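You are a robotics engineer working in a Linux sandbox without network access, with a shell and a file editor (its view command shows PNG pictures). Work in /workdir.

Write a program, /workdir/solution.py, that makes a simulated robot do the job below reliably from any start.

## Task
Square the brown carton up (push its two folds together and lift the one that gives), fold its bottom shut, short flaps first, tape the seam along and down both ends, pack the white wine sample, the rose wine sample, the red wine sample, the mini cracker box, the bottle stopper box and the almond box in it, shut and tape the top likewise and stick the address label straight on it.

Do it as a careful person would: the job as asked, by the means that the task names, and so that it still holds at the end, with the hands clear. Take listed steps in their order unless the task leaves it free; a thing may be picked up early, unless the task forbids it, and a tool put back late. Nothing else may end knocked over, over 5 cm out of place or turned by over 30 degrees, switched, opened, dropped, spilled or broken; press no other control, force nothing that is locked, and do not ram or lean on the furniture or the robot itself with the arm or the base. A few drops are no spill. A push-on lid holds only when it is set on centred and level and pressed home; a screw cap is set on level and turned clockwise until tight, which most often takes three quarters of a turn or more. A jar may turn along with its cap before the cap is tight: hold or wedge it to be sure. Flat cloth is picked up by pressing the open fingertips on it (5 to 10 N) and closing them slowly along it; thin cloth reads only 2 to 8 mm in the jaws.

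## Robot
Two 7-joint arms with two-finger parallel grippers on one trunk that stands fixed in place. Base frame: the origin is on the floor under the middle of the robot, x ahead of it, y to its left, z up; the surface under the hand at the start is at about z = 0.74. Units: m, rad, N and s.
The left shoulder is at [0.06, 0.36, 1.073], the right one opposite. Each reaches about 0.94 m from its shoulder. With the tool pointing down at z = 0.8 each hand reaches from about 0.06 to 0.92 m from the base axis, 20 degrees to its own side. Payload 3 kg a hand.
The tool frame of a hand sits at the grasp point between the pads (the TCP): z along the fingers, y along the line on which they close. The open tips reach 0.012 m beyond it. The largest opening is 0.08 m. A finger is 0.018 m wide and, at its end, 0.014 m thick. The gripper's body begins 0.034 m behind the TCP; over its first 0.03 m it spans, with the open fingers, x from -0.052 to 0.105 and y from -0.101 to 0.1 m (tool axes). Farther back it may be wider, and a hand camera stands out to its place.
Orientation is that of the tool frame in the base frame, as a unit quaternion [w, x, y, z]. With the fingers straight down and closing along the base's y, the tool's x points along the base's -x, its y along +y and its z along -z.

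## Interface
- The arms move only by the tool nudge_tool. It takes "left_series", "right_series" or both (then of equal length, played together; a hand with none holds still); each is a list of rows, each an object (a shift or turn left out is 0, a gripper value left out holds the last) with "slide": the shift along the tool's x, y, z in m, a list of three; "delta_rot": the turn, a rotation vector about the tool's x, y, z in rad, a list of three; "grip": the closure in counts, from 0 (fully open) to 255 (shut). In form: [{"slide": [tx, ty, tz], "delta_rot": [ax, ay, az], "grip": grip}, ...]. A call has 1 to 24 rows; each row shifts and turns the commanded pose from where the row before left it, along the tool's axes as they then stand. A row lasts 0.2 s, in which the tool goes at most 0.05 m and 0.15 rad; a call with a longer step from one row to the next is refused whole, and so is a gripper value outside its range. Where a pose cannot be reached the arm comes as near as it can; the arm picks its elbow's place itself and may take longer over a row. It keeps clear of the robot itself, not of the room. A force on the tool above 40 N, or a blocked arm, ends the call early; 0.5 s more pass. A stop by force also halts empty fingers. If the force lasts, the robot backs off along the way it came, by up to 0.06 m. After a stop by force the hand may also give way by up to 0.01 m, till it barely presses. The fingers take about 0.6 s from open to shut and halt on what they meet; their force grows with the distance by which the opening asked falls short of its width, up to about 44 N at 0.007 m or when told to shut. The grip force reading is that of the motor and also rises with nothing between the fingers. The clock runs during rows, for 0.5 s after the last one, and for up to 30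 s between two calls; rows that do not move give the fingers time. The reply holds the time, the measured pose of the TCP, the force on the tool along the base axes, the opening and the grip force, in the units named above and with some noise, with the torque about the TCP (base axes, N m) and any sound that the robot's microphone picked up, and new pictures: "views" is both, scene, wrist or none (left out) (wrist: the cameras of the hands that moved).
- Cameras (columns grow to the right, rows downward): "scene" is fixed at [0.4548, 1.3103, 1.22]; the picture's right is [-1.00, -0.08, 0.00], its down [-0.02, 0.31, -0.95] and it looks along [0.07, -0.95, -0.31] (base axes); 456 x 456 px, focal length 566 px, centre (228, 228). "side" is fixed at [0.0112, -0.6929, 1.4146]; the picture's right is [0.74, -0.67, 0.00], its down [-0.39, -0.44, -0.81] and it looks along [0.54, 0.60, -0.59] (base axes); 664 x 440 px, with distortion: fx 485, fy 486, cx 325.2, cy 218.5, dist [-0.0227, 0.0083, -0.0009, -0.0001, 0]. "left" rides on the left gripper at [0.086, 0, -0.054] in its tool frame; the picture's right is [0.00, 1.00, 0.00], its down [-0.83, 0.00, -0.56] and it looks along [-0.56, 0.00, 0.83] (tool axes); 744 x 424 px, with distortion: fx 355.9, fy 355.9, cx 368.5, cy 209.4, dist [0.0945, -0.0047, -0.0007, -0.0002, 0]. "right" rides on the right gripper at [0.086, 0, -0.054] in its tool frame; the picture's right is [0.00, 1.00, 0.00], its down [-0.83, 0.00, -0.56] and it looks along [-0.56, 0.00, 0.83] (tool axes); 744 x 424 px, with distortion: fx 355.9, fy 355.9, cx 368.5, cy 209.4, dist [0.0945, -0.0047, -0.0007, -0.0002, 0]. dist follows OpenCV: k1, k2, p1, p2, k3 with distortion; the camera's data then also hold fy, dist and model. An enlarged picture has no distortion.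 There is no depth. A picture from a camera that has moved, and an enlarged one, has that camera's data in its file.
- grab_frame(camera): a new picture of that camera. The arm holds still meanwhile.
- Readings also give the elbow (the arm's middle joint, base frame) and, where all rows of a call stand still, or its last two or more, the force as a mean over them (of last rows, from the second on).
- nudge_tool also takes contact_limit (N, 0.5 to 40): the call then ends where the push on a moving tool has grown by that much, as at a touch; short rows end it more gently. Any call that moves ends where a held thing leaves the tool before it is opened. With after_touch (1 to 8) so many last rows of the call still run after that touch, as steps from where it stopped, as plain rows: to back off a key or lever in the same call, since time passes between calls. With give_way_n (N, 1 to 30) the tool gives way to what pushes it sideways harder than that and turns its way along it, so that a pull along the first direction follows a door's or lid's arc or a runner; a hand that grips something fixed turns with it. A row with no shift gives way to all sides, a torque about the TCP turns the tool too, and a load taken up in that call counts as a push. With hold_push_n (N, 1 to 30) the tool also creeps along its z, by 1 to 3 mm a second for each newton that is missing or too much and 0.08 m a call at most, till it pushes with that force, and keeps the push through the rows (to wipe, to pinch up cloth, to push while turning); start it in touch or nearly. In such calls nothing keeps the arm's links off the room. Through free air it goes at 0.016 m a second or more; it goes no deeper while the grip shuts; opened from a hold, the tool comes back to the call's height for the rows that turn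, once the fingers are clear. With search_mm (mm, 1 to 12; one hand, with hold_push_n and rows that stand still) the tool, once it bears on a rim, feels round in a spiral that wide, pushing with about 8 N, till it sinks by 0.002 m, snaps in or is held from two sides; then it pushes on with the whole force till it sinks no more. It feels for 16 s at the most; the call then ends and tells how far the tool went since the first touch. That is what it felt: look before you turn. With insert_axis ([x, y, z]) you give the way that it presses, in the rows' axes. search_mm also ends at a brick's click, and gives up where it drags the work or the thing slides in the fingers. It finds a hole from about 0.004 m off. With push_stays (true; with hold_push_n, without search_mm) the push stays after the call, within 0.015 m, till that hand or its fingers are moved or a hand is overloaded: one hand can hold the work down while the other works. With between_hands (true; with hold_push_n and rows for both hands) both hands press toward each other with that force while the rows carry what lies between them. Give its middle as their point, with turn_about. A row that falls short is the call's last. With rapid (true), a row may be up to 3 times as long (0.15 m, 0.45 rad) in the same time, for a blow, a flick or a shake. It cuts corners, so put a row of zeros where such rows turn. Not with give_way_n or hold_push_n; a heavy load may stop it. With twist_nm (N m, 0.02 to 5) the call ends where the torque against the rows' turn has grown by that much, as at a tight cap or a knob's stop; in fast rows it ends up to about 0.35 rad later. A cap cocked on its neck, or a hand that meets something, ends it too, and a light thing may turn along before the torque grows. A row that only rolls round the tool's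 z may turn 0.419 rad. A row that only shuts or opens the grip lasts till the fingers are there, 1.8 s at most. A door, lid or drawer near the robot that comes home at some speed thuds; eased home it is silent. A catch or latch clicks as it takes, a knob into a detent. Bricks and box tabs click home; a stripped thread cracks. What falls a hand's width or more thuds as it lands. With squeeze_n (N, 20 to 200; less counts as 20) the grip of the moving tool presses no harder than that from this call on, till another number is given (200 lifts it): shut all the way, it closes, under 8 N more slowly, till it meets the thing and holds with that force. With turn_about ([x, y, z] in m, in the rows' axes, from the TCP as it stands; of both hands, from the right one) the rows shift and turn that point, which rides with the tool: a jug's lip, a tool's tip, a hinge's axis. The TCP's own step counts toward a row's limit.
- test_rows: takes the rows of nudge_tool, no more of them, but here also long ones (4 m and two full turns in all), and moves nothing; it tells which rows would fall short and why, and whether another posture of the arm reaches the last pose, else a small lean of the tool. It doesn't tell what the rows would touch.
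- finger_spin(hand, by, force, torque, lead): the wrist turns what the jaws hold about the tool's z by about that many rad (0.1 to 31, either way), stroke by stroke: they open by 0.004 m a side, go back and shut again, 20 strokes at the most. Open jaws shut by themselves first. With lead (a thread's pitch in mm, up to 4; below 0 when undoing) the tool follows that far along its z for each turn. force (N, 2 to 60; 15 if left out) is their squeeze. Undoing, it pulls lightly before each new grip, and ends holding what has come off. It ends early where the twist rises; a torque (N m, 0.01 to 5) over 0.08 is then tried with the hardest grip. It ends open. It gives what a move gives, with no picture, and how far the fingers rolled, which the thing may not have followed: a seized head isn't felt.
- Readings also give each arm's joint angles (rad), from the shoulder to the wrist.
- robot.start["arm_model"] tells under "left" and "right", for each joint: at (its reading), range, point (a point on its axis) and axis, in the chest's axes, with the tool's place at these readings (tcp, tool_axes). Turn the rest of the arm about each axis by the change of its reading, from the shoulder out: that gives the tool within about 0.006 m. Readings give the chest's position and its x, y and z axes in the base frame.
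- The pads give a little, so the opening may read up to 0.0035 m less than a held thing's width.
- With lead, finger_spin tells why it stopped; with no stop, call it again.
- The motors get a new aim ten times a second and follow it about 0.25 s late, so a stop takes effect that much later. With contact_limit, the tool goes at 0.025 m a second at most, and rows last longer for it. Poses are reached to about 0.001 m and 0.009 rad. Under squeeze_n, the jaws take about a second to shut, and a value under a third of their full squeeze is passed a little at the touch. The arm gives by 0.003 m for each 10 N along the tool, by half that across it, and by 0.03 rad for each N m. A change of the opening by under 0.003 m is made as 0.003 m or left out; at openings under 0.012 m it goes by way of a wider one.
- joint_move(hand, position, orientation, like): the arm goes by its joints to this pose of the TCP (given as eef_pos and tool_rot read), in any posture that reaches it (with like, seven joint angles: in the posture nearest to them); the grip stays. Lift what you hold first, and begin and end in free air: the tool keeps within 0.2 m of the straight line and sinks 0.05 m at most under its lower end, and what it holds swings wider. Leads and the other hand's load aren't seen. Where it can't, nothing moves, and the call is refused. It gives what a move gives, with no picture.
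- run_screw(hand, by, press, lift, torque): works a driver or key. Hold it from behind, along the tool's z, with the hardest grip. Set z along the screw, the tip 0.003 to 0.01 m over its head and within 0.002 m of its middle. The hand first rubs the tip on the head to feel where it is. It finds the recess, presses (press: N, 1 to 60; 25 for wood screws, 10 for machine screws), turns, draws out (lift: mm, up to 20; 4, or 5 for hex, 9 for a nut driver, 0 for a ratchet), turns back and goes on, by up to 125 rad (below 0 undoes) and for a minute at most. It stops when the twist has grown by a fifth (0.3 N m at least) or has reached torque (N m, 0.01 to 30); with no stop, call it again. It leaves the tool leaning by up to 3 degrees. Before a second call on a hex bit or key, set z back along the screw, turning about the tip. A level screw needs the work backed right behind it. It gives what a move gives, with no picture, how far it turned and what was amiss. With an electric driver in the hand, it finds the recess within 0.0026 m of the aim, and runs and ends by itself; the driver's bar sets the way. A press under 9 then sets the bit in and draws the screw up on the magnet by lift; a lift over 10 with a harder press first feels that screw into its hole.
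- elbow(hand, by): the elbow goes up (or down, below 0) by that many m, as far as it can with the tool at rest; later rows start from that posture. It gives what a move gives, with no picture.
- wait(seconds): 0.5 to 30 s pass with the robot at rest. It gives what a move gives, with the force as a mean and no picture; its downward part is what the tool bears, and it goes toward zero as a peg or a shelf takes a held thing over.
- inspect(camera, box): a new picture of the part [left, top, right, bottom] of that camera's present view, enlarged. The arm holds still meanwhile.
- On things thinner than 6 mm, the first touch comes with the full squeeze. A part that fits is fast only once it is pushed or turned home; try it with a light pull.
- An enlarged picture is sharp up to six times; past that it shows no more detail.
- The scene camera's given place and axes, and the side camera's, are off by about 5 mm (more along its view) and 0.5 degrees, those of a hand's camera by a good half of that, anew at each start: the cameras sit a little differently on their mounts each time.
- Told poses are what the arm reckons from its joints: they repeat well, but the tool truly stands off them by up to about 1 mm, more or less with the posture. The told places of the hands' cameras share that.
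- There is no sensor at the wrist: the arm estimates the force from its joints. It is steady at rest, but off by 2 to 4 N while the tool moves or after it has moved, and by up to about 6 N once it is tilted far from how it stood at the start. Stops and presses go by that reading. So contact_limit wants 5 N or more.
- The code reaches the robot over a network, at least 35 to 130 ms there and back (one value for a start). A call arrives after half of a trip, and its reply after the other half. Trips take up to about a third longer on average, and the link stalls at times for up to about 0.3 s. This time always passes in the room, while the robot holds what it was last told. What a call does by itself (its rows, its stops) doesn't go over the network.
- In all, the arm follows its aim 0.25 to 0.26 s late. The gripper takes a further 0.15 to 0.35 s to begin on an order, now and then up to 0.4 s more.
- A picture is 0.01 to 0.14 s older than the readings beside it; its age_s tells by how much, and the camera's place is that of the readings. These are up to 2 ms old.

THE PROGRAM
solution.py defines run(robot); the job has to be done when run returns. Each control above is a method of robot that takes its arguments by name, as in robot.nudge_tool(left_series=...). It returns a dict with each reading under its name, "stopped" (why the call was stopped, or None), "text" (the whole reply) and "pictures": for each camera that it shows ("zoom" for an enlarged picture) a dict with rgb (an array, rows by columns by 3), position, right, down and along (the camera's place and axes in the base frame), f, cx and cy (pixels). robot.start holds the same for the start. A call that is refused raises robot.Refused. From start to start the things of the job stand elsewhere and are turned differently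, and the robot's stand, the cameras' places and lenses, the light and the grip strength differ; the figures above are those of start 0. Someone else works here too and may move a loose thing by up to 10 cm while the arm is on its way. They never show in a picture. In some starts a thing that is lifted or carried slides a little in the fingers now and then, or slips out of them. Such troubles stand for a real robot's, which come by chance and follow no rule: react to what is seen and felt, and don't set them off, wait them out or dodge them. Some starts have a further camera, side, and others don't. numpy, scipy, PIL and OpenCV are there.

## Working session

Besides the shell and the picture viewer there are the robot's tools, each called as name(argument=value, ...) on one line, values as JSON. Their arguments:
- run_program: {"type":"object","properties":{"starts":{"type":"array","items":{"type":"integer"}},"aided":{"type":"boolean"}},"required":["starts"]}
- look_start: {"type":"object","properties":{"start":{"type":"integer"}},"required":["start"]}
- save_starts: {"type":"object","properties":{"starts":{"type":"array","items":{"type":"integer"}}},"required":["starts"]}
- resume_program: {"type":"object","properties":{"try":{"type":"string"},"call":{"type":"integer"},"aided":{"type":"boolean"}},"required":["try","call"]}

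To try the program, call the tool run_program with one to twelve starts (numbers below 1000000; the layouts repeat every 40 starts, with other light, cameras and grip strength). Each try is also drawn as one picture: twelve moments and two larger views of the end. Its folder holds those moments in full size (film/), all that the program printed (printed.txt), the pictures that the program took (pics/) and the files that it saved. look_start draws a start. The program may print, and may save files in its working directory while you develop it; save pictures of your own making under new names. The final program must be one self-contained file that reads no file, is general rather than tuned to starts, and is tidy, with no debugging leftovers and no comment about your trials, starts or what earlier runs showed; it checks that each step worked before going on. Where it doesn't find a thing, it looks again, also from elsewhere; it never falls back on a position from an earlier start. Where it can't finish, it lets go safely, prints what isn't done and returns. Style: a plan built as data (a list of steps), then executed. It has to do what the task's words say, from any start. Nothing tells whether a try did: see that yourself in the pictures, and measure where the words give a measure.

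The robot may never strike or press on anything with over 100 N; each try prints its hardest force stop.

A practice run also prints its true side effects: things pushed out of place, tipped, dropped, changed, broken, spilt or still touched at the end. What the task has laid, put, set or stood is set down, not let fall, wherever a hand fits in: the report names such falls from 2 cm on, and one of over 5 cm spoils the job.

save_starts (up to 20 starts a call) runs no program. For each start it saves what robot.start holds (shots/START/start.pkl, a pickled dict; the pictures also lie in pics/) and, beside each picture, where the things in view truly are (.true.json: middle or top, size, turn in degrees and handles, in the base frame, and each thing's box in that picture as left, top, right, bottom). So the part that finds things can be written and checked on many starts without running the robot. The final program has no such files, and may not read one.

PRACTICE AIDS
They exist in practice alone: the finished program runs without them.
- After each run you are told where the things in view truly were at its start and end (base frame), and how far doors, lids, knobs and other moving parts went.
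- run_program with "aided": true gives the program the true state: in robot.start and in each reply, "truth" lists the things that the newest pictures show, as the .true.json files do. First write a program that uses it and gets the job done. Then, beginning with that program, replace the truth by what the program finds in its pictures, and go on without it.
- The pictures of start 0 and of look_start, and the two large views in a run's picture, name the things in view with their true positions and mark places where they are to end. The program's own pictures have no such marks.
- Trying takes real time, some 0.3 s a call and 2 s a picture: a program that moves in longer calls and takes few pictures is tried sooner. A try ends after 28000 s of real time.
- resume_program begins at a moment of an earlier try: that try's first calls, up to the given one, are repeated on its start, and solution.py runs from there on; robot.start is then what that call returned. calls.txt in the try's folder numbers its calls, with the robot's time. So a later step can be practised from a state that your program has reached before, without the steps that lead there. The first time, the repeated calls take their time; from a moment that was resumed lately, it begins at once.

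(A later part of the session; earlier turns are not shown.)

```bash
cd /workdir && cat src/f_eyes.py src/m_layout.py src/h_square.py
```

```text
# ---------------------------------------------------------------- finding things

# Two rounds of places (x, y, z, yaw, tilt) from which the left hand looks; the right hand mirrors them.
VANTAGES = ([(0.56, 0.2, 1.15, 25, 8), (0.66, 0.42, 1.14, -35, 12), (0.5, 0.58, 1.13, 45, 12), (0.6, 0.33, 1.17, 85, 12)],
            [(0.5, 0.25, 1.22, 0, 15), (0.62, 0.5, 1.1, -60, 5), (0.52, 0.52, 1.2, 20, 20), (0.58, 0.25, 1.12, 60, 20)])


def guess_at(place):
    def faces(values):
        return Place(vec(*values[:2], TABLE), values[2]).outer(place.shape.faces)

    return Guess(place.shape.paint, faces, vec(*place.middle[:2], place.yaw), vec(0.03, 0.03, 10))


def tube_faces(values):
    """The lying carton, from the middle and bearing of its upper wall and the angle at which its short walls stand."""
    x, y, yaw, angle = values
    back, top = -0.17 * cos(angle), 0.17 * sin(angle) + 0.004
    ring = np.array([(-0.122, 0, top), (0.122, 0, top), (back + 0.122, 0, 0), (back - 0.122, 0, 0)])
    rims = [corners + 0.136 * side * ACROSS for corners, side in ((ring, 1), (ring, -1), (np.roll(ring, 1, 0), -1), (np.roll(ring, 1, 0), 1))]
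    return Place(vec(x, y, TABLE), yaw).outer(np.stack(rims, 1))


def box_faces(hinges, values):
    """The standing box, from its middle, bearing and skew and the folds of its far, left, near and right flaps."""
    x, y, yaw, skew, *folds = values
    along, across = heading(yaw) * (LENGTH / 2 + 0.002), heading(yaw + 90 + skew) * (WIDTH / 2 + 0.002)
    foot = vec(x, y, TABLE) + [along - across, along + across, across - along, -along - across]
    faces = [foot]
    for a, b, fold, lower in zip(foot, np.roll(foot, -1, 0), folds, (0.004, 0, 0.004, 0)):
        hinge = (hinges - TABLE - lower) * UP
        tip = hinge + FLAP * (UP * cos(fold) + heading(bearing(b - a) + 90) * sin(fold))
        faces += [[a, b, b + hinge, a + hinge], [a + hinge, b + hinge, b + tip, a + tip]]
    return np.array(faces)


def far_hand(box):
    """The hand that has the shorter way to the box's far end."""
    return LEFT if box.at(0.2)[1] > -0.01 else RIGHT


def watch_pose(hand, box):
    """A hand beside and above the box, its camera looking at it."""
    outward = SIDE[hand] * box.across
    return at_height(box.middle + 0.27 * outward, 1.12), leaning(outward, 15, outward)


def slit_darkness(views, blank):
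    """How much darker than the card the two slits are that a flat carton shows beside its middle."""
    lines = blank.outer(np.array([[(x, y, 0.012) for y in (-0.12, -0.1, -0.08, -0.06, 0.06, 0.08, 0.1, 0.12)]
                                  for x in np.arange(-0.045, -0.025, 0.001)]))
    seen = [view.colours(lines) for view in views]
    return sum(np.ptp(colours[..., 0], axis=0) @ (clear.min(0) == 1) for colours, clear in seen)


class Eyes:
    """The hands' cameras, and the places where they last saw each thing."""

    def __init__(self, rig):
        self.rig = rig
        self.cameras = {hand: Camera() for hand in HANDS}
        self.vantages = list(VANTAGES)
        self.places = {}

    def view(self, hand):
        rig, other = self.rig, OTHER[hand]
        reply = rig.robot.grab_frame(camera=hand)
        view = View(self.cameras[hand], reply["pictures"][hand])
        arm = rig.arms[other].balls(rig.joints(other)[None])[0, :7]
        keep(self, hand, reply)  # dev
        view.hide(np.vstack([carried(finger_balls(rig.width(hand)), rig.pose(hand)),
                             hand_balls(rig.width(other), rig.pose(other)), np.insert(arm, 3, 0.07, 1)]))
        return view

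    def survey(self):
        """Views of the whole table from both hands, from other places than the last time."""
        rig, views = self.rig, []
        self.vantages.reverse()
        rig.rest(*HANDS)
        rig.grip({LEFT: OPEN, RIGHT: OPEN})
        for x, y, z, yaw, tilt in self.vantages[0]:
            ways = {hand: heading(SIDE[hand] * yaw) for hand in HANDS}
            rig.follow({hand: [(vec(x, SIDE[hand] * y, z), leaning(way, tilt, -way))] for hand, way in ways.items()})
            views += map(self.view, HANDS)
        rig.follow({hand: [REST[hand]] for hand in HANDS})
        return views

    def others(self, *names):
        """The places of the things on the table, but for the named ones."""
        return [place for name, place in self.places.items() if name not in ("table", *names)]

    def find(self, views, name, shapes, near=None, apart_from=None):
        """The place of a thing that has one of the shapes, or None; near is a point within 0.15 m of it."""
        best = 0.0, None
        for shape in shapes:
            cell = max(0.004, shape.size.max() / 80)
            chart = Chart(views, shape.paint, TABLE + shape.faces[..., 2].mean() * (name != "leaflet"), cell)
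            if "table" in self.places:
                chart.painted *= covered(chart.points, self.places["table"], 0.005)
            if near is not None:
                chart.painted *= np.linalg.norm((chart.points - near)[..., :2], axis=2) < 0.15 + shape.size.max() / 2
            for place in apart_from or self.others(name):
                chart.painted *= ~covered(chart.points, place, 0.015 if place.shape.size[2] > 0.05 else 0.004)
            score, middle, yaw = chart.search(shape.faces, shape.yaws)
            guess = guess_at(Place(middle, yaw, shape))
            fit(views, [guess], (3 * cell, 1.5 * cell, cell))
            log('.   find', name, '%.2f %.2f' % (score, guess.match), guess.seen, guess.values)  # dev
            if score > 0.15 and guess.match > 0.4 and score + guess.match > best[0]:
                best = score + guess.match + 0.03, Place(vec(*guess.values[:2], TABLE), guess.values[2], shape)
        place = best[1]
        if name == "carton" and place:
            return max(place, Place(place.middle, place.yaw - 180, place.shape), key=lambda p: slit_darkness(views, p))
        return place

    def learn(self, views):
        """Finds all things, and from them the table's tones and the cameras' true places. Tells what is missing."""
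        middle = block_balls((0.45, -0.55, TABLE), (0.9, 0.55, TABLE), 0.015)[None, :, :3]
        for camera in self.cameras.values():
            seen = np.vstack([colours[clear == 1] for colours, clear in
                              (view.colours(middle) for view in views if view.camera is camera)])
            camera.table += np.median(seen[np.abs(seen - np.median(seen, 0))[:, 1:].max(1) < 0.08], 0)
        self.places = {}
        for name, shapes in SHAPES.items():
            if place := self.find(views, name, shapes[:1]):
                self.places[name] = place
        guesses = list(map(guess_at, self.places.values()))
        fit(views, guesses, (0.008, 0.004, 0.003), self.cameras.values())
        for place, guess in zip(self.places.values(), guesses):
            place.middle, place.yaw = vec(*guess.values[:2], TABLE), wrap(guess.values[2])
        return [name for name in SHAPES if name not in self.places]

    def locate(self, name, *views):
        """Finds a thing anew: in some views and near its last place, or else anywhere on the table."""
        place = views and self.find(views, name, SHAPES[name], self.places[name].middle)
        if not place:
            views = self.survey()
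            place = self.find(views, name, SHAPES[name])
        if not place:
            place = self.find(views + self.survey(), name, SHAPES[name], apart_from=self.others("carton", *MOVABLE))
        if not place:
            raise Unseen(f"the {name} is not to be seen")
        self.places[name] = place
        compare(name, place)  # dev
        return place

    def come_to_watch(self, box, *hands):
        for hand in hands:
            if sum(apart(self.rig.aim[hand], watch_pose(hand, box))) > 0.15:
                self.rig.swing(hand, watch_pose(hand, box))

    def watch(self, box, *hands):
        self.come_to_watch(box, *hands)
        return list(map(self.view, hands))

    def carton(self, views, faces, starts, spread):
        """The best fit of the opened carton from some sets of values, looking farther afield while it is poor."""
        shifts = sorted(grid(*[np.linspace(-0.1, 0.1, 7)] * 2), key=np.linalg.norm)
        best = Guess(CARD, faces, None, None)
        for shift in shifts:
            for values in starts:
                guess = Guess(CARD, faces, np.append(values[:2] + shift, values[2:]), spread)
                fit(views, [guess], (0.02, 0.012, 0.006, 0.004))
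                best = max(best, guess, key=lambda one: one.match * (one.seen > 30))
            if best.match > 0.75:
                break
        log('    carton', best.values, best.seen, '%.2f' % best.match, shift)  # dev
        if best.match < 0.5:
            raise Trouble("the carton is not as it should be")
        return best.values

    def tube(self, blank):
        """The lying carton's upper wall, and the angle of its short walls."""
        starts = [vec(*blank.at(foot + 0.17 * cos(angle))[:2], blank.yaw, angle)
                  for foot, angle in ((0.005, 80), (-0.01, 55), (-0.05, 25), (-0.085, 4))]
        x, y, yaw, angle = self.carton(self.watch(Place(blank.middle, 0), *HANDS), tube_faces, starts, vec(0.05, 0.05, 15, 20))
        compare('tube', Place(vec(x, y, angle), yaw))  # dev
        return Place(vec(x, y, TABLE + 0.002 + 0.17 * sin(angle)), yaw), angle

    def box(self, hands, *folds):
        """Finds the standing box anew, from guesses at its flaps' folds (far, left, near, right). Tells the folds."""
        box = self.places["carton"]
        hinges = box.middle[2]
        values = self.carton(self.watch(box, *hands), lambda values: box_faces(hinges, values),
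                             [vec(*box.middle[:2], box.yaw, 0, *fold) for fold in folds],
                             vec(0.05, 0.05, 15, 0.2 if hinges == UPRIGHT else 3, 5, 5, 5, 5))
        self.places["carton"] = box_at(values, values[2], hinges)
        compare('box', self.places["carton"])  # dev
        return values[4:]

    def in_box(self, view, name):
        """Whether a view from above shows an item's paint inside the open box."""
        shape = SHAPES[name][0]
        points = self.places["carton"].outer(grid(np.arange(-0.11, 0.11, 0.004), np.arange(-0.075, 0.075, 0.004), -0.06))
        colours, clear = view.colours(points[None])
        share = (likeness(colours, shape.paint) * clear).sum() * 0.004 ** 2 / shape.size[:2].prod()
        log('    inbox', name, '%.2f' % share)  # dev
        return share > 0.15

    def handle(self):
        """Where the gun's handle ends in the right hand (along the tool's x), and how it is tipped between the pads."""
        (p, rotation), view = self.rig.pose(RIGHT), self.view(RIGHT)
        handle = (block_faces(*HANDLE) - GRIP) @ IN_HAND

        def faces(values):
            return (handle @ (turn(UP, values[4]) @ turn(ACROSS, values[3])).T + values[:3]) @ rotation.T + p

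        view.clear[:] = 1
        line = np.arange(-0.003, -0.03, -0.00025)
        colours, clear = view.colours(grid(line, np.linspace(-0.005, 0.005, 11), 0.001).reshape(11, -1, 3) @ rotation.T + p)
        _, red, yellow = colours.mean(0).T
        end = line[np.argmax(np.cumsum(((yellow < 0.53 * red) & (clear.min(0) == 1)) - 0.5))]
        guess = Guess(RED, faces, np.zeros(5), vec(0.02, 0.003, 0.001, 10, 2))
        fit([view], [guess], (0.005, 0.002, 0.001))
        log('    handle %.1f' % (end * 1000), np.round(guess.values * [1000, 1000, 1000, 1, 1], 1), '%.2f' % guess.match, true_seat(p, rotation))  # dev
        return vec(end, guess.values[3])

    def tape(self):
        """Whether tape lies all along the seam and down both ends."""
        box, far = self.places["carton"], far_hand(self.places["carton"])
        across = (-0.055, -0.047, 0.047, 0.055, -0.01, -0.007, 0.007, 0.01)

        def contrast(view, along, up):
            """How much the hue on both sides of the seam differs from that of the card farther out."""
            hues = view.colours(box.outer(grid(along, across, up)).reshape(len(across), -1, 3))[0][..., 1:]
            return np.linalg.norm([hues[4:6].mean(0), hues[6:].mean(0)] - np.median(hues[:4], 0), axis=2).min(0)

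        tops, ends = [], []
        for hand, end in ((far, 1), (OTHER[far], -1)):
            outward = unit(end * box.along + 0.4 * SIDE[hand] * box.across)
            self.rig.swing(hand, (box.at(0.14 * end, 0.09 * SIDE[hand], 0.1), leaning(outward, 10, outward)))
            view = self.view(hand)
            self.rig.swing(hand, watch_pose(hand, box))
            tops.append(contrast(view, np.linspace(-0.11, 0.11, 23), 0.003))
            ends.append(contrast(view, end * CORNER, np.linspace(-0.012, -0.024, 4)))
            log('    tape', end, np.round(tops[-1][::2] * 100).astype(int), np.round(100 * contrast(view, end * CORNER, 0.003 - np.arange(0.01, 0.08, 0.005))).astype(int))  # dev
        return np.concatenate([np.max(tops, 0), *ends]).min() > 0.07

    def stuck_label(self):
        """The label's place on top of the box, or None."""
        box, label = self.places["carton"], SHAPES["label"][0]
        shape = replace(label, faces=label.faces * (1, 1, 0) + (UPRIGHT + 0.003 - TABLE) * UP)
        place = self.find(self.watch(box, *HANDS), "label", [shape], box.middle, self.others("label", "carton"))
        return place if place and covered(place.middle, box, 0) else None


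# ---------------------------------------------------------------- making room

def boxing_stage(spot):
    """All that is done to the standing box."""
    boxes = [box_at(spot.middle, spot.yaw, hinges) for hinges in (BOTTOM_UP, UPRIGHT)]
    stages = [*map(taping_stage, boxes), *map(folding_stage, boxes), turning_stage(boxes[0]), laying_stage(boxes[1])]
    return Stage([way for stage in stages for way in stage.ways], [load for stage in stages for load in stage.loads])


def box_work(job):
    return boxing_stage(job.spot)


def on_table(job, place, margin):
    return covered(place_balls(place)[:, :3], job.eyes.places["table"], -margin).all()


def best_place(job, places, stage_at, cost):
    """The place for a stage that best weighs the arms' comfort against what is in the way and a further cost."""
    balls = stage_at(Place(TABLE * UP, 0, places[0].shape)).balls()
    costs = [job.crowding(carried(balls, (at_height(place.middle, 0), place.axes))) + cost(place) for place in places]
    best, least = None, 3.0
    for index in np.argsort(costs):
        needed = 0.25 - (least - costs[index]) / 2
        if needed > 0.24:
            break
        comfort = stage_at(places[index]).comfort(job.rig, max(needed, 0.03))
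        if comfort > max(needed, 0.03):
            best, least = places[index], costs[index] + 2 * max(0, 0.25 - comfort)
    log('    best', best and (best.middle[:2], best.yaw), '%.2f' % least)  # dev
    if not best:
        raise Trouble("there is no room to work in")
    return best


def choose_places(job):
    """Chooses where the box will stand and where the flat carton is squared up."""
    blank, gun = job.eyes.places["carton"], job.eyes.places[GUN]
    fetching = hand_balls(0.05, *GUN_HOLD.way(gun))
    spots = [box_at(p, p[2], BOTTOM_UP) for p in grid(np.arange(0.47, 0.62, 0.02), np.arange(-0.1, 0.27, 0.02), range(-15, 16, 5))]
    job.spot = best_place(job, [spot for spot in spots if on_table(job, spot, 0.005)], boxing_stage,
                          lambda spot: abs(spot.middle[0] - 0.53) + 0.3 * abs(spot.middle[1] - 0.11) + 0.002 * abs(spot.yaw)
                          + 0.3 * (room(fetching, [spot]) < 0))
    flats = [Place(at_height(p, TABLE), p[2], blank.shape)
             for p in grid(np.arange(0.5, 0.67, 0.02), np.arange(-0.1, 0.17, 0.02), range(-110, -59, 10))]
    job.flat = best_place(job, [flat for flat in flats if on_table(job, flat, 0.01)], squaring_stage,
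                          lambda flat: 0.2 * np.linalg.norm(flat.middle - blank.middle) + 0.5 * abs(flat.middle[0] - 0.58)
                          + 0.3 * abs(flat.middle[1] - 0.02) + 0.001 * abs(flat.yaw + 90))


def busy_room(stage):
    """Balls for the room that a stage takes near the table."""
    balls = stage.balls()
    return balls[balls[:, 2] - balls[:, 3] < TABLE + 0.12]


def packable(job, place, others, holds=PACKING_HOLDS):
    return any(hold.suits(job.rig, place, others, packing_goal(job.spot)) for hold in holds)


def item_parking(job, name, hold, busy):
    """The nearest place that is out of the way and good for packing from; the right hand just passes an item on."""
    now, others = job.eyes.places[name], job.eyes.others(name)
    box = [box_at(job.spot.middle, job.spot.yaw, UPRIGHT)] * (hold.hand == LEFT)
    places = [Place(at_height(p, TABLE), p[2], now.shape)
              for p in grid(np.arange(0.34, 0.85, 0.025), np.arange(-0.2, 0.75, 0.025), range(0, 360, 45))
              if max(stretch(LEFT, p), stretch(hold.hand, p)) < 0.78]
    twist = hold.twist(hold.pose(now))
    places.sort(key=lambda place: math.dist(place.middle, now.middle) + 0.0005 * abs(hold.twist(hold.pose(place)) - twist))
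    return next((place for gap in (0.035, 0.015) for place in places
                 if on_table(job, place, 0.025) and room(place_balls(place), others) > gap
                 and (hold.hand == RIGHT or room(busy, [place]) > 0.015)
                 and packable(job, place, others + box, PACKING_HOLDS[:2])
                 and hold.level.suits(job.rig, place, others, hold.pose(now))), None)


def gun_parking(job, busy, hold=GUN_HOLD):
    """The gun's own place, or the nearest to it that is out of the way."""
    home, now, others = job.gun_home, job.eyes.places[GUN], job.eyes.others(GUN)
    places = [Place(at_height(p, TABLE), p[2], now.shape)
              for p in grid(np.arange(0.38, 0.87, 0.02), np.arange(-0.7, -0.05, 0.02), range(-105, 106, 15))]
    places.sort(key=lambda place: np.linalg.norm(place.middle - home.middle) + 0.002 * abs(place.yaw))
    choices = [(Place(home.middle, home.yaw, now.shape), 0.003)] + [(place, 0.012) for place in places]
    return next((place for place, gap in choices
                 if covered(place.outer(grid((-0.04, 0.15), (-0.06, 0.06), 0)), job.eyes.places["table"], -gap).all()
                 and room(place_balls(place), others) > gap and room(busy, [place]) > gap
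                 and room(hand_balls(0.05, GUN_HOLD.pose(place)), others) > gap - 0.003 and gun_suits(job, place, job.spot)
                 and (hold is GUN_HOLD or hold.level.suits(job.rig, place, others, hold.pose(now)))), None)


def move_thing(job, name, busy):
    """Sets a thing down where it is out of the way and easy to take. Tells whether there was a way to try that."""
    def parking():
        return gun_parking(job, busy, hold) if name == GUN else item_parking(job, name, hold, busy)

    hold = first_hold(job, name, GUN_HOLDS if name == GUN else MOVING_HOLDS)
    place = hold and parking()
    if place and take(job, name, [hold], hold.level.pose(place)):
        if hold is GUN_HOLD and job.eyes.places[GUN].shape is UPTURNED_GUN:
            turn_gun(job)
        put_at(job, place if place.shape is job.eyes.places[name].shape else parking() or job.eyes.places[name])
    return bool(place)


def clear_items(job, busy, names):
    """Moves those of some items that are in the way, or hard to take for packing, and any that hem them in."""
    places, box = job.eyes.places, box_at(job.spot.middle, job.spot.yaw, UPRIGHT)
    for _ in range(12):
        awkward = [name for name in names
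                   if room(busy, [places[name]]) < 0.006 or not packable(job, places[name], job.eyes.others(name) + [box])]
        log('    awkward', awkward)  # dev
        if not awkward:
            return
        beside = [item.name for item in ITEMS if item.name in places and item.name not in awkward
                  and room(place_balls(places[item.name]), [places[name] for name in awkward]) < 0.03]
        if not any(move_thing(job, name, busy) for name in awkward + beside):
            break
    raise Trouble(f"the {awkward[0]} cannot be got at")


def make_room(job):
    """Moves the gun and the items out of the way of the work, and to where they can be taken later."""
    choose_places(job)
    dragging = list(map(place_balls, drag_way(job.box, job.flat, job.crowding)))
    squaring, boxing = squaring_stage(job.flat), boxing_stage(job.spot)
    coming = Stage(squaring.ways + boxing.ways, dragging + squaring.loads + boxing.loads)
    clear_items(job, busy_room(coming), [item.name for item in ITEMS])
    put_gun_away(job, lambda job: coming)


# ---------------------------------------------------------------- squaring the carton up
# The flat carton's length points at the fold that gives; its bottom flaps are then on the right.

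def drag_way(blank, goal, cost):
    """Places through which the flat carton goes to a goal, turning where the cost of the room it takes is least."""
    yaws = np.append(blank.yaw, span(blank.yaw, blank.yaw + wrap(goal.yaw - blank.yaw), 8))

    def way(via):
        first, last = ([a + (b - a) * share for share in span(0, 1, 0.03 / (0.001 + np.linalg.norm(b - a)))]
                       for a, b in ((blank.middle, via), (via, goal.middle)))
        stops = [(p, yaws[0]) for p in first] + [(via, yaw) for yaw in yaws[1:]] + [(p, yaws[-1]) for p in last]
        return [Place(*stop, blank.shape) for stop in stops]

    def trouble(via):
        detour = np.linalg.norm(via - blank.middle) + np.linalg.norm(via - goal.middle)
        return cost(np.vstack(list(map(place_balls, way(via))))) + 0.1 * detour

    vias = (blank.middle + goal.middle) / 2 + grid(np.linspace(-0.09, 0.09, 7), np.linspace(-0.06, 0.06, 5), 0)
    return way(min(vias, key=trouble))


def dragging_points(way):
    """For each hand, its fingertip's points on the flat carton along as much of a way as the arms can follow."""
    def followed(along, across, first):
        points = []
        for place in way:
            angle = first + place.yaw - way[0].yaw
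            pair = [place.at(along, across) + 0.115 * SIDE[hand] * heading(angle) for hand in HANDS]
            if abs(angle - 90) > 30 or max(map(stretch, HANDS, pair)) > 0.77 or (np.abs(place.inner(pair)) > (0.16, 0.125, 1)).any():
                break
            points.append(pair)
        return points

    choices = sorted(grid(np.linspace(-0.12, 0.12, 13), np.linspace(-0.1, 0.1, 11), range(62, 119, 7)),
                     key=lambda choice: math.hypot(*choice[:2]) + 0.0003 * abs(choice[2] - 90))
    points = max((followed(*choice) for choice in choices), key=len)
    if len(points) < 2:
        raise Trouble("the carton is out of reach")
    return dict(zip(HANDS, zip(*points)))


def drag_carton(job):
    """Slides and turns the flat carton, under a fingertip of each hand, to where the hands have room at its folds."""
    rig = job.rig

    def poses(part, height):
        return {hand: [(p + height * UP, leaning(SIDE[hand] * ACROSS, 5, SIDE[hand] * ACROSS)) for p in points[hand][part]]
                for hand in HANDS}

    for _ in range(6):
        blank = job.eyes.locate("carton", *job.eyes.watch(Place(job.box.middle, 0), *HANDS))
        if np.linalg.norm(blank.middle - job.flat.middle) < 0.008 and abs(wrap(blank.yaw - job.flat.yaw)) < 3:
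            return blank
        points = dragging_points([blank] + drag_way(blank, job.flat, job.crowding))
        rig.grip({LEFT: 0, RIGHT: 0})
        rig.follow(poses(slice(1), 0.2))
        rig.follow(poses(slice(1), 0.036), pace=0.02)
        rig.follow(poses(slice(1), 0.018), pace=0.002, pressing=True)
        rig.follow(poses(slice(1, None), 0.018), pace=0.008, pressing=True)
        rig.follow(poses(slice(-1, None), 0.26))
    raise Trouble("the carton does not slide")


def stop_pose(blank, angle=0):
    """The left hand that stops one fold, leaning back as the wall beside it rises to an angle."""
    share = np.interp(angle, [60, 104], [0, 1])
    return blank.at(-0.22, 0, 0.013 + 0.025 * share), leaning(-blank.along, 8 + 12 * share, -blank.along)


def push_pose(blank):
    """The right hand, ready to push at the fold that gives."""
    return blank.at(0.223, 0, 0.014), leaning(-blank.along, 5, blank.along)


def corner_pose(hinge, x, angle, press):
    """The lifting hand on the rising corner, when the wall under it stands at an angle on its hinge."""
    rotation = leaning(-x, np.interp(angle, [32, 70, 95], [5, 40, 45]), x)
    corner = hinge + (0.17 - press) * (x * cos(angle) + UP * sin(angle)) + 0.002 * UP
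    return corner + rotation @ vec(0.0095, 0, np.interp(angle, [32, 60], [-0.004, 0.002])), rotation


def foot_slide(angle):
    """How far the carton's foot has slid away from the stop when its walls stand at an angle."""
    return np.interp(angle, [55, 70, 90, 104, 134], [0, 0.017, 0.032, 0.045, 0.091])


def raising_pose(hinge, x, angle):
    return corner_pose(hinge + foot_slide(angle) * x, x, angle, np.interp(angle, [105, 125], [0.004, 0.002]))


def tipping_way(tube):
    """The right hand's way to the upper bottom flap of the lying carton (three poses), and on till it hangs."""
    x, y = tube.along, tube.across
    p, rotation = tube.at(0, -0.115), aimed(y, x)
    tipped = [(p + UP * np.interp(a, [0, 20, 50, 90], [0.06, 0.14, 0.2, 0.16]) + y * 0.1 * a / 90, turn(-x, a) @ rotation)
              for a in (0, 10, 20, 35, 50, 70, 90)]
    return [(p - 0.06 * y + 0.12 * UP, turn(-x, 40) @ rotation), (p - 0.05 * y, rotation), (p, rotation)] + tipped


def squaring_stage(blank):
    push = push_pose(blank)
    raising = [raising_pose(blank.at(0.015), blank.along, angle) for angle in (32, 70, 104, 120, 134)]
    return Stage([(RIGHT, 0.048, [moved(push, 0.1 * UP), push, *raising]),
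                  (RIGHT, 0.048, tipping_way(Place(blank.at(0.02, 0, 0.17), blank.yaw))), (LEFT, 0.048, [stop_pose(blank)])],
                 [place_balls(blank)])


def come_to_folds(rig, blank, stop, push):
    rig.grip({LEFT: 0.048, RIGHT: 0.048})
    rig.swing(RIGHT, (at_height(push[0], 1.035), push[1]), push, *squaring_stage(blank).ways[0][2][2:])
    rig.swing(LEFT, moved(stop, 0.28 * UP), stop)
    rig.follow({LEFT: [moved(stop, 0.03 * UP)], RIGHT: [moved(push, 0.03 * UP)]})
    rig.follow({LEFT: [stop], RIGHT: [push]}, pace=0.004)


def squeeze_folds(rig, blank):
    """Pushes the folds together and lifts the one that gives to 32 degrees. Tells where the wall under it is hinged."""
    x = blank.along
    if not rig.shift(RIGHT, -0.045 * x, pace=0.002, touch=8):
        raise Trouble("the folds were not met")
    rig.shift(RIGHT, -0.008 * x + 0.006 * UP, pace=0.002, pressing=True)
    for _ in range(3):
        rig.shift(RIGHT, -0.003 * x, pace=0.002, pressing=True)
    fold = rig.pose(RIGHT)[0], push_pose(blank)[1]
    rig.move(RIGHT, *(moved(fold, 0.17 * (x * (cos(a) - cos(5)) + UP * (sin(a) - sin(5))) - x * 0.008 * (1 - a / 34))
                      for a in span(5, 32, 3.3)), pressing=True)
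    return at_height(rig.pose(LEFT)[0], TABLE + 0.003) + 0.25 * x


def raise_fold(rig, blank, hinge, angle):
    """Takes the walls from an angle well past upright, holds them there and lets them spring back to square."""
    x, angles = blank.along, span(angle, 104, 3)
    rig.follow({RIGHT: [raising_pose(hinge, x, a) for a in angles], LEFT: [stop_pose(blank, a) for a in angles]}, pressing=True)
    rig.shift(LEFT, -0.01 * x + 0.02 * UP, -0.1 * x + 0.15 * UP, -0.05 * x + 0.1 * UP)
    rig.move(RIGHT, *(raising_pose(hinge, x, a) for a in span(104, 134, 3)), pressing=True)
    rig.wait(3)
    rig.move(RIGHT, *(corner_pose(hinge + 0.089 * x, x, a, np.interp(a, [100, 130], [-0.003, 0])) for a in span(134, 78, 3)),
             pressing=True)
    rig.shift(RIGHT, 0.05 * x + 0.05 * UP, 0.08 * UP)


def square_up(job):
    rig, eyes = job.rig, job.eyes
    tube, angle = eyes.tube(job.box) if job.squeezed else (None, 0)
    if angle < 7:
        blank = drag_carton(job)
        come_to_folds(rig, blank, stop_pose(blank), push_pose(blank))
        job.squeezed = True
        raise_fold(rig, blank, squeeze_folds(rig, blank), 32)
    elif angle < 72:
        hinge = at_height(tube.at(0.12 - 0.17 * cos(angle) - foot_slide(angle)), TABLE + 0.003)
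        blank = Place(at_height(hinge - 0.035 * tube.along, TABLE), tube.yaw, job.box.shape)
        corner = raising_pose(hinge, tube.along, angle)
        come_to_folds(rig, blank, stop_pose(blank, angle), moved(corner, 0.025 * tube.along))
        rig.move(RIGHT, corner, pace=0.003, pressing=True)
        raise_fold(rig, blank, hinge - 0.005 * tube.along, angle)
    job.tube, angle = eyes.tube(job.box)
    if angle < 72:
        raise Trouble("the carton does not stay open")


def stand_up(job):
    rig, spot = job.rig, job.spot
    tube, job.tube = job.tube or job.eyes.tube(job.box)[0], None
    over, before, grasp, *tipping = tipping_way(tube)
    down = spot.at(-0.01, -WIDTH / 2, 0.065), aimed(-UP, -spot.along)
    rig.grip({LEFT: OPEN, RIGHT: 0.048})
    rig.rest(LEFT)
    rig.swing(RIGHT, over, before, grasp, *tipping, down)
    rig.move(RIGHT, before)
    rig.move(RIGHT, grasp, pace=0.02)
    rig.grip({RIGHT: 0}, squeeze=200)
    try:
        if rig.width(RIGHT) < 0.0012:
            raise Trouble("the flap was not caught")
        rig.move(RIGHT, *tipping, moved(down, 0.075 * UP), moved(down, 0.015 * UP), gently=True, pace=0.03, swing=0.1)
        rig.move(RIGHT, moved(down, -0.008 * UP), pace=0.002, touch=6)
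    finally:
        rig.grip({RIGHT: 0.03})
    job.eyes.places["carton"] = spot
    rig.shift(RIGHT, 0.1 * UP)
```

```bash
cd /workdir && cat src/l_label.py tools/sum.sh tools/l.sh tools/lg.sh tools/sub.py /tmp/p3.py; sh tools/lg.sh 072_start12 . 60 | cut -c1-170 | head -70; ls runs | tail -12
```

```text
# ---------------------------------------------------------------- the label
# The right hand pinches the label's overhanging end at its right corner.

PINCH = vec(-0.046, -0.026, 0.075)
LAYING = [(0.057, 0.16, 80), (0.045, 0.108, 80), (0.04, 0.097, 78), (0.012, 0.08, 70), (-0.016, 0.05, 65), (-0.031, 0.025, 60)]


def pinch_rotation(place, skew, pitch, hang):
    """The hand on a label that lies like a place; with hang, the label's far end points that much down."""
    way = heading(place.yaw + 90 - skew)
    return turn(place.across, hang) @ aimed(way * cos(pitch) - UP * sin(pitch), np.cross(UP, way))


def peeling_way(label, skew):
    """The way to the label's corner (three poses), and on till it is peeled off upward and hangs."""
    corner = PINCH - 0.00015 * abs(skew) * AHEAD

    def peeled(length, hang, pitch):
        return label.at(*corner + length * vec(1 - cos(hang), 0, sin(hang))), pinch_rotation(label, skew, pitch, hang)

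    pinch = peeled(0, 0, 25)
    aside = moved(pinch, -0.045 * heading(label.yaw + 90 - skew))
    top = Place(peeled(0.1, 90, 0)[0] + 0.1 * UP - np.clip(label.middle[0] - 0.55, 0, 0.05) * AHEAD, label.yaw / 2)
    return [moved(aside, 0.15 * UP), aside, pinch, peeled(0.015, 25, 20), peeled(0.034, 40, 5),
            peeled(0.06, 55, 0), peeled(0.115, 65, 0), (top.middle, pinch_rotation(top, skew, 0, 90))]


def peeling_skew(rig, label):
    return max((0, 20, -15, 35), key=lambda skew: min(rig.comfort(RIGHT, peeling_way(label, skew)), 0.2))


def laying_way(box, skew):
    """The way that sets the hanging label's far end on the right long flap and rolls it down toward the robot."""
    return [(box.at(along, PINCH[1] - FLAP / 2, up + 0.002), pinch_rotation(box, skew, 0, hang)) for along, up, hang in LAYING]


def laying_stage(box):
    way = laying_way(box, 0)
    return Stage([(RIGHT, 0.02, [way[0], way[-1], moved(way[-1], -0.03 * box.across)])])


def label_work(job):
    label = job.eyes.places["label"]
    return Stage([(RIGHT, 0.03, peeling_way(label, peeling_skew(job.rig, label))), *laying_stage(job.box).ways])


def peel_label(job):
    rig, eyes = job.rig, job.eyes
    rig.grip({RIGHT: 0.027})
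    rig.swing(RIGHT, (eyes.places["label"].at(up=0.28) - 0.06 * AHEAD, aimed(-UP, -AHEAD)))
    label = eyes.locate("label", eyes.view(RIGHT))
    skew = peeling_skew(rig, label)
    above, aside, pinch, *peeling, hanging = way = peeling_way(label, skew)
    rig.swing(RIGHT, *way, *laying_way(job.box, skew)[::5])
    rig.move(RIGHT, aside)
    rig.move(RIGHT, pinch, pace=0.01)
    rig.grip({RIGHT: 0.012})
    rig.move(RIGHT, *peeling[:2], pace=0.004)
    rig.grip({RIGHT: 0}, squeeze=200)
    rig.move(RIGHT, *peeling[2:], pace=0.006)
    job.pinch = skew
    rig.move(RIGHT, hanging, gently=True, pace=0.02)


def lay_label(job):
    rig, box = job.rig, job.box
    way = laying_way(box, job.pinch)
    rig.move(RIGHT, *way[:2], gently=True, pace=0.02)
    rig.move(RIGHT, *way[2:], pace=0.004)
    rig.grip({RIGHT: 0.02})
    job.pinch = None
    rig.shift(RIGHT, -0.03 * box.across, pace=0.004)
    rig.shift(RIGHT, -0.04 * box.across + 0.2 * UP)


def stick_label(job):
    job.eyes.box(HANDS, SHUT)
    if job.eyes.stuck_label():
        return
    if job.pinch is None:
        peel_label(job)
    lay_label(job)
    if not job.eyes.stuck_label():
        raise Trouble("the label is not on the box")


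def press_label(job):
    """Dabs the whole label down with the fingertips."""
    rig, box = job.rig, job.box

    def seen():
        label = job.eyes.stuck_label()
        if not label:
            raise Trouble("the label is not on the box")
        return Place(at_height(label.middle, UPRIGHT), box.yaw + wrap(label.yaw - box.yaw, 180))

    def dab(along, up):
        return laid.at(along, 0, TIP + up), aimed(-UP, -laid.along)

    laid = seen()
    rig.swing(RIGHT, dab(0.046, 0.18), dab(0.046, 0), dab(-0.046, 0))
    for opening in (0.008, 0.042):
        rig.grip({RIGHT: opening})
        rig.move(RIGHT, dab(0.046, 0.03))
        rig.move(RIGHT, *(dab(along, up) for along in np.linspace(0.046, -0.046, 5)
                          for up in (0.016, 0.008, 0.004, 0.002, 0, 0, 0.016)), pressing=True)
    rig.rise(RIGHT, FREE)
    skew = seen().yaw - box.yaw
    log('    label skew %.1f' % skew); label_report(box)  # dev
    if abs(skew) > 10:
        raise Trouble(f"the label is {abs(skew):.0f} degrees askew")
#!/bin/sh
# sum.sh RUN: short report of each start
for d in /workdir/runs/$(printf %03d $1)_start*; do echo "=== ${d##*/}"; grep -v '^\.' $d/log.txt | grep -E 'TROUBLE|GAVE|CRASH|DONE|MANY|^    tape -?1|LABEL|REFUSED|frail|handle| r .*snap|alm [-0-9]' | sed -E 's/^ +handle ([-0-9.]+) \[ *[^ ]+ +[^ ]+ +[^ ]+ +([^ ]+).*/h\1,\2~/; s/^ ([0-9.]+) r .*heard: (.*)/\1:\2~/; s/ +frail/fr/; s/^(fr.*)/\1~/; s/ +/ /g' | tr '\n' '\r' | sed 's/~\r/ /g' | tr '\r' '\n' | cut -c1-${W:-260}; done
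#!/bin/sh
# l.sh RUN_START t0 t1 [hand-regex]: all log lines between two robot times
d=$(ls -d /workdir/runs/$(printf %03d ${1%_*})_start${1#*_}); awk -v a=$2 -v b=$3 '{t=substr($0,2)+0; if ($0 ~ /^[ .][0-9]/) on=(t>=a && t<=b); if (on) print}' $d/log.txt | grep -vE "${4:-^$}" | sed -E 's/; the comma.*//; s/the held thing left the tool/LEFT/; s/the force on the tool//; s/ +/ /g; s/\[ /[/g' | cut -c1-${W:-140}
#!/bin/sh
# lg.sh RUN_START [from-regex] [n]
d=$(ls -d /workdir/runs/$(printf %03d ${1%_*})_start${1#*_}); grep -v '^\.' $d/log.txt | grep -v ' jm ' | sed -n "/${2:-.}/,\$p" | head -${3:-400} | cut -c1-${W:-170}
def sub(f,a,b,n=1):
    f='/workdir/src/'+f if '/' not in f else f
    s=open(f).read(); assert a in s,(f,a); open(f,'w').write(s.replace(a,b) if n==0 else s.replace(a,b,n))
def cut(f,a,b,new):
    """replace from marker a up to (not including) marker b (None = end)"""
    f='/workdir/src/'+f if '/' not in f else f
    s=open(f).read(); i=s.index(a); j=s.index(b,i) if b else len(s); open(f,'w').write(s[:i]+new+s[j:])
exec(open('/workdir/tools/vis.py').read())
def chk(job,poses,pre=(),post=()):
    w=low_way(job,poses); h=job.held[1].hand; c=job.rig.comfort(h,[*pre,*w[::3],w[-1],*post])
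    return '^%d'%(100*(max(p[0][2] for p in w)-TABLE))+('' if c>.2 else '(c%.2f)'%c)
def take(job,name,holds,goal):
    h=first_hold(job,name,holds,goal); job.held=h and (name,h)
    if not h: out.append('NOTAKE')
    return h
def put_at(job,place):
    name,h=job.held; now=h.pose(job.eyes.places[name])
    out.append(name[:3]+('' if h.pitch==h.roll==0 else '/%d/%d'%(h.pitch,h.roll))+'R'*(h.hand==RIGHT)+chk(job,[now,*replace(h,roll=0).onward(place,now)[::-1]])); job.eyes.places[name]=place
def tape(j,coming):
    put_gun_away(j,lambda j:taping_stage(j.box)); g=P[GUN]; j.held=GUN,GUN_HOLD; st=taping_stage(j.box).ways[0][2]
    a=chk(j,[GUN_HOLD.pose(g),*GUN_HOLD.onward(g,ready_pose(j.box))],post=st); p=gun_parking(j,busy_room(coming(j)))
    if not p: out.append('NOPARK'); p=g
    out.append('| G'+a+chk(j,GUN_HOLD.onward(p,leaving_pose(j.box))[::-1],pre=st)+'m'*int(np.linalg.norm(p.middle-g.middle)>0)); P[GUN]=p; put_gun_away(j,coming)
for n in eval(sys.argv[1]):
    j=job_of(n); t0=time.time(); LOG.clear(); out=[]; P=j.eyes.places; j.gun_home=P[GUN]
    try:
        make_room(j); out[:0]=['%.2f %.2f %.0f'%(*l[1][0],l[1][1]) for l in LOG if 'best' in l[0]]
        b=j.box; k=0
        while k<6:
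            w=[b]+drag_way(b,j.flat,j.crowding); m=len(dragging_points(w)[LEFT]); k+=1; b=w[m-1]
            if m==len(w): break
        out.append('d%d'%k)
        P['carton']=j.spot; tape(j,box_work)
        P['carton']=box_at(j.spot.middle,j.spot.yaw,UPRIGHT)
        for i in ITEMS:
            if h:=take(j,i.name,PACKING_HOLDS,packing_goal(j.box)):
                s=chk(j,[h.pose(P[i.name]),*h.onward(P[i.name],packing_goal(j.box))])
                if 'c' in s: out.append(i.name[:3]+s)
            del P[i.name]
        tape(j,label_work)
        s=label_work(j); out.append('lab %d c%.2f'%(peeling_skew(j.rig,P['label']),s.comfort(j.rig,-9)))
    except Trouble as t: out.append(t)
    print(n,'%.0fs'%(time.time()-t0),*out,flush=True)
071_start26
071_start3
071_start47
071_start68
072_start12
072_start14
072_start15
072_start25
072_start26
072_start27
072_start3
072_start9ls: cannot access '/workdir/runs/058_startstart12': No such file or directory
grep: /log.txt: No such file or directory
```

```bash
cd /workdir && sh tools/lg.sh 72_12 . 50 | cut -c1-150; sed -i 's/leaving_pose/ready_pose/' /tmp/p3.py tools/p3.py; cat tools/vis.py; cat /tmp/all.sh
```

```text
== look 0 00:39
== room 20 00:40
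    best (array([0.53, 0.16]), np.float64(0.0)) 0.09
    best (array([ 0.58, -0.02]), np.float64(-90.0)) 0.06
    awkward ['white wine sample', 'rose wine sample', 'mini cracker box', 'bottle stopper box', 'almond box']
    white wine sample left -1 0 0 0 0.011
    CMP white wine sample [0.448 0.222] 32 err [-2  0] 0.3 
 73.4 l [0.665 0.35  0.773] e [0 0 3] 0.00 F [-1  0  0] w0.035  row 12 (left hand): the force on the tool changed by as muc
    awkward ['rose wine sample', 'mini cracker box', 'bottle stopper box', 'almond box']
    rose wine sample left -1 0 0 0 0.011
    CMP rose wine sample [0.636 0.168] 15 err [ 51 -21] 0.7 
 87.4 l [0.636 0.169 0.788] e [ 0  0 15] 0.01 F [-1  1  1] w0.058  row 6 (left hand): the force on the tool changed by as much
    rose wine sample left -1 0 0 0 0.011
    CMP rose wine sample [0.607 0.202] 14 err [31  9] 0.0 
    awkward ['rose wine sample', 'mini cracker box', 'bottle stopper box', 'almond box']
    mini cracker box left 1 0 0 0 0.011
    CMP mini cracker box [0.47  0.328] 137 err [-1  2] -0.4 
    frail 0.0416 2.0
    awkward ['rose wine sample', 'bottle stopper box', 'almond box']
    bottle stopper box left -1 0 0 0 0.011
    CMP bottle stopper box [0.473 0.136] 11 err [-2  0] 0.2 
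 149.9 l [0.39  0.325 0.772] e [0 0 5] 0.00 F [0 1 0] w0.031  row 11 (left hand): the force on the tool changed by as muc
    awkward ['rose wine sample', 'almond box']
TROUBLE the rose wine sample cannot be got at @make_room:2015 clear_items:2006
    best (array([0.53, 0.16]), np.float64(0.0)) 0.05
    best (array([ 0.58, -0.02]), np.float64(-90.0)) 0.05
    awkward ['rose wine sample', 'almond box']
TROUBLE the rose wine sample cannot be got at @make_room:2015 clear_items:2006
    best (array([0.53, 0.16]), np.float64(0.0)) 0.05
    best (array([ 0.58, -0.02]), np.float64(-90.0)) 0.05
    awkward ['rose wine sample', 'almond box']
TROUBLE the rose wine sample cannot be got at @make_room:2015 clear_items:2006
    best (array([0.53, 0.16]), np.float64(0.0)) 0.05
    best (array([ 0.58, -0.02]), np.float64(-90.0)) 0.05
    awkward ['rose wine sample', 'almond box']
TROUBLE the rose wine sample cannot be got at @make_room:2015 clear_items:2006
GAVE UP
exec(open('/workdir/tools/data.py').read())
import time
LOG=[]
def log(*a): LOG.append(a)
def views_of(shots,cams):
    out=[]
    for s in shots:
        v=View(cams[s['hand']],s['pic']); r=s['reading']; h=s['hand']
        def pose(h):
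            w,x,y,z=r[h+'_tool_rot']; return np.array(r[h+'_eef_pos']),Rotation.from_quat([x,y,z,w]).as_matrix()
        o=OTHER[h]; arm=ARM[o].balls(np.array(r[o+'_joint angles'])[None])[0,:7]
        v.hide(np.vstack([carried(finger_balls(r[h+'_grip_width']),pose(h)),hand_balls(r[o+'_grip_width'],pose(o)),np.insert(arm,3,.07,1)])); out.append(v)
    return out
def draw(v,guesses,reach=None,k=1):
    im=cv2.resize((v.picture['rgb']*(.6+.4*v.clear[...,None])).astype(np.uint8),None,fx=k,fy=k,interpolation=cv2.INTER_CUBIC)
    for g in guesses:
        F=g.faces(g.values); e,p,o=v.outline(F)
        for q in v.pixels(v.position+p): cv2.circle(im,np.int32((q+.5)*k).tolist(),1,(0,255,255),-1)
        if reach:
            e,r,s=v.borders(F,g.paint,reach)
            for q,w in zip(v.pixels(v.position+r@v.axes.T),s):
                if w>.3: cv2.circle(im,np.int32((q+.5)*k).tolist(),1,(255,0,255),-1)
    return im
def sheet(ims,cols,w=None):
    if w: ims=[cv2.resize(i,(w,w*i.shape[0]//i.shape[1]),interpolation=cv2.INTER_AREA) for i in ims]
    H=max(i.shape[0] for i in ims); W=max(i.shape[1] for i in ims); ims=[np.pad(i,((0,H-i.shape[0]),(0,W-i.shape[1]),(0,0))) for i in ims]
    while len(ims)%cols: ims.append(ims[0]*0)
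    cv2.imwrite('/workdir/view/a.png',np.vstack([np.hstack(ims[i:i+cols]) for i in range(0,len(ims),cols)])[...,::-1])
def true_places(truth):
    T={}
    for n,t in truth.items():
        if 'yaw' not in t or 'centre' not in t: continue
        p=Place(at_height(t['centre'],TABLE),t['yaw'])
        if n=='brown carton': T['carton']=Place(p.at(.085),p.yaw)
        elif n=='red tape gun': T['tape gun']=p
        elif n=='address label': T['label']=Place(p.middle,p.yaw+90)
        elif n=='carton leaflet': T['leaflet']=Place(p.at(0,-.092),p.yaw+90)
        elif n in SHAPES: T[n]=p
    for n,p in T.items(): p.shape=SHAPES[n][0]
    return T
def found(n):
    P,C=pickle.load(open(f'/workdir/data/found{n}.pkl','rb')); e=Eyes(None)
    e.places={k:Place(m,y,SHAPES[k][0]) for k,(m,y) in P.items()}; e.cameras={h:Camera(*c) for h,c in C.items()}; return e
def plot(places,title='',extra=(),balls=None,k=260):
    im=np.full((int(1.0*k),int(1.6*k),3),255,np.uint8); f=lambda p:np.int32(np.c_[(0.8-p[:,1])*k,(1.2-p[:,0])*k])
    for x in (0.3,0.6,0.9): cv2.polylines(im,[f(np.array([[x,-1],[x,1]]))],False,(225,225,225))
    for y in (-.6,-.3,0,.3,.6): cv2.polylines(im,[f(np.array([[0,y],[2,y]]))],False,(225,225,225))
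    for n,p in list(places.items())+list(extra):
        for b in p.shape.blocks: cv2.polylines(im,[f(p.outer(block_faces(*b)[0]))],True,{'carton':(200,100,0),'tape gun':(255,0,0),'label':(0,0,0),'table':(120,120,120),'leaflet':(150,150,150)}.get(n,(0,150,0)),1,cv2.LINE_AA)
        if n=='carton': cv2.polylines(im,[f(np.array([p.at(.2,-.13),p.at(.2,.13)]))],False,(0,0,255),2)
    cv2.putText(im,str(title),(3,14),0,0.5,(0,0,0)); return im
class _R: start=start(0)
def job_of(n):
    j=Job(_R); j.eyes=found(n); j.eyes.rig=j.rig; return j
def _unp(o):
    if not isinstance(o, dict): return o
    if '__cam' in o: return Camera(*o['__cam'])
    if '__place' in o:
        m, y, s = o['__place']; return box_at(m, y, m[2]) if s == 'box' else Place(m, y, s and SHAPES[s[0]][s[1]])
    return {k: _unp(v) for k, v in o.items()}
def dump(run,n):
    """(view, shot, eyes) of a dumped view"""
    import glob
    s=pickle.load(open(glob.glob(f'/workdir/runs/{run}*/view{n:03d}_*.pkl')[0],'rb')); s['pic']['rgb']=cv2.imdecode(s['pic']['rgb'],1)
    e=Eyes(None); e.cameras=_unp(s['cams']); e.places=_unp(s['places']); r=s['reading']
    s['pose']={h:(np.array(r[h+'_eef_pos']),Rotation.from_quat(np.roll(r[h+'_tool_rot'],-1)).as_matrix()) for h in HANDS}
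    return views_of([s],e.cameras)[0],s,e
export OMP_NUM_THREADS=1 OPENBLAS_NUM_THREADS=1; python3 $1 "range(15)" > /tmp/o1 2>&1 & python3 $1 "range(15,30)" > /tmp/o2 2>&1; wait; cat /tmp/o1 /tmp/o2
```

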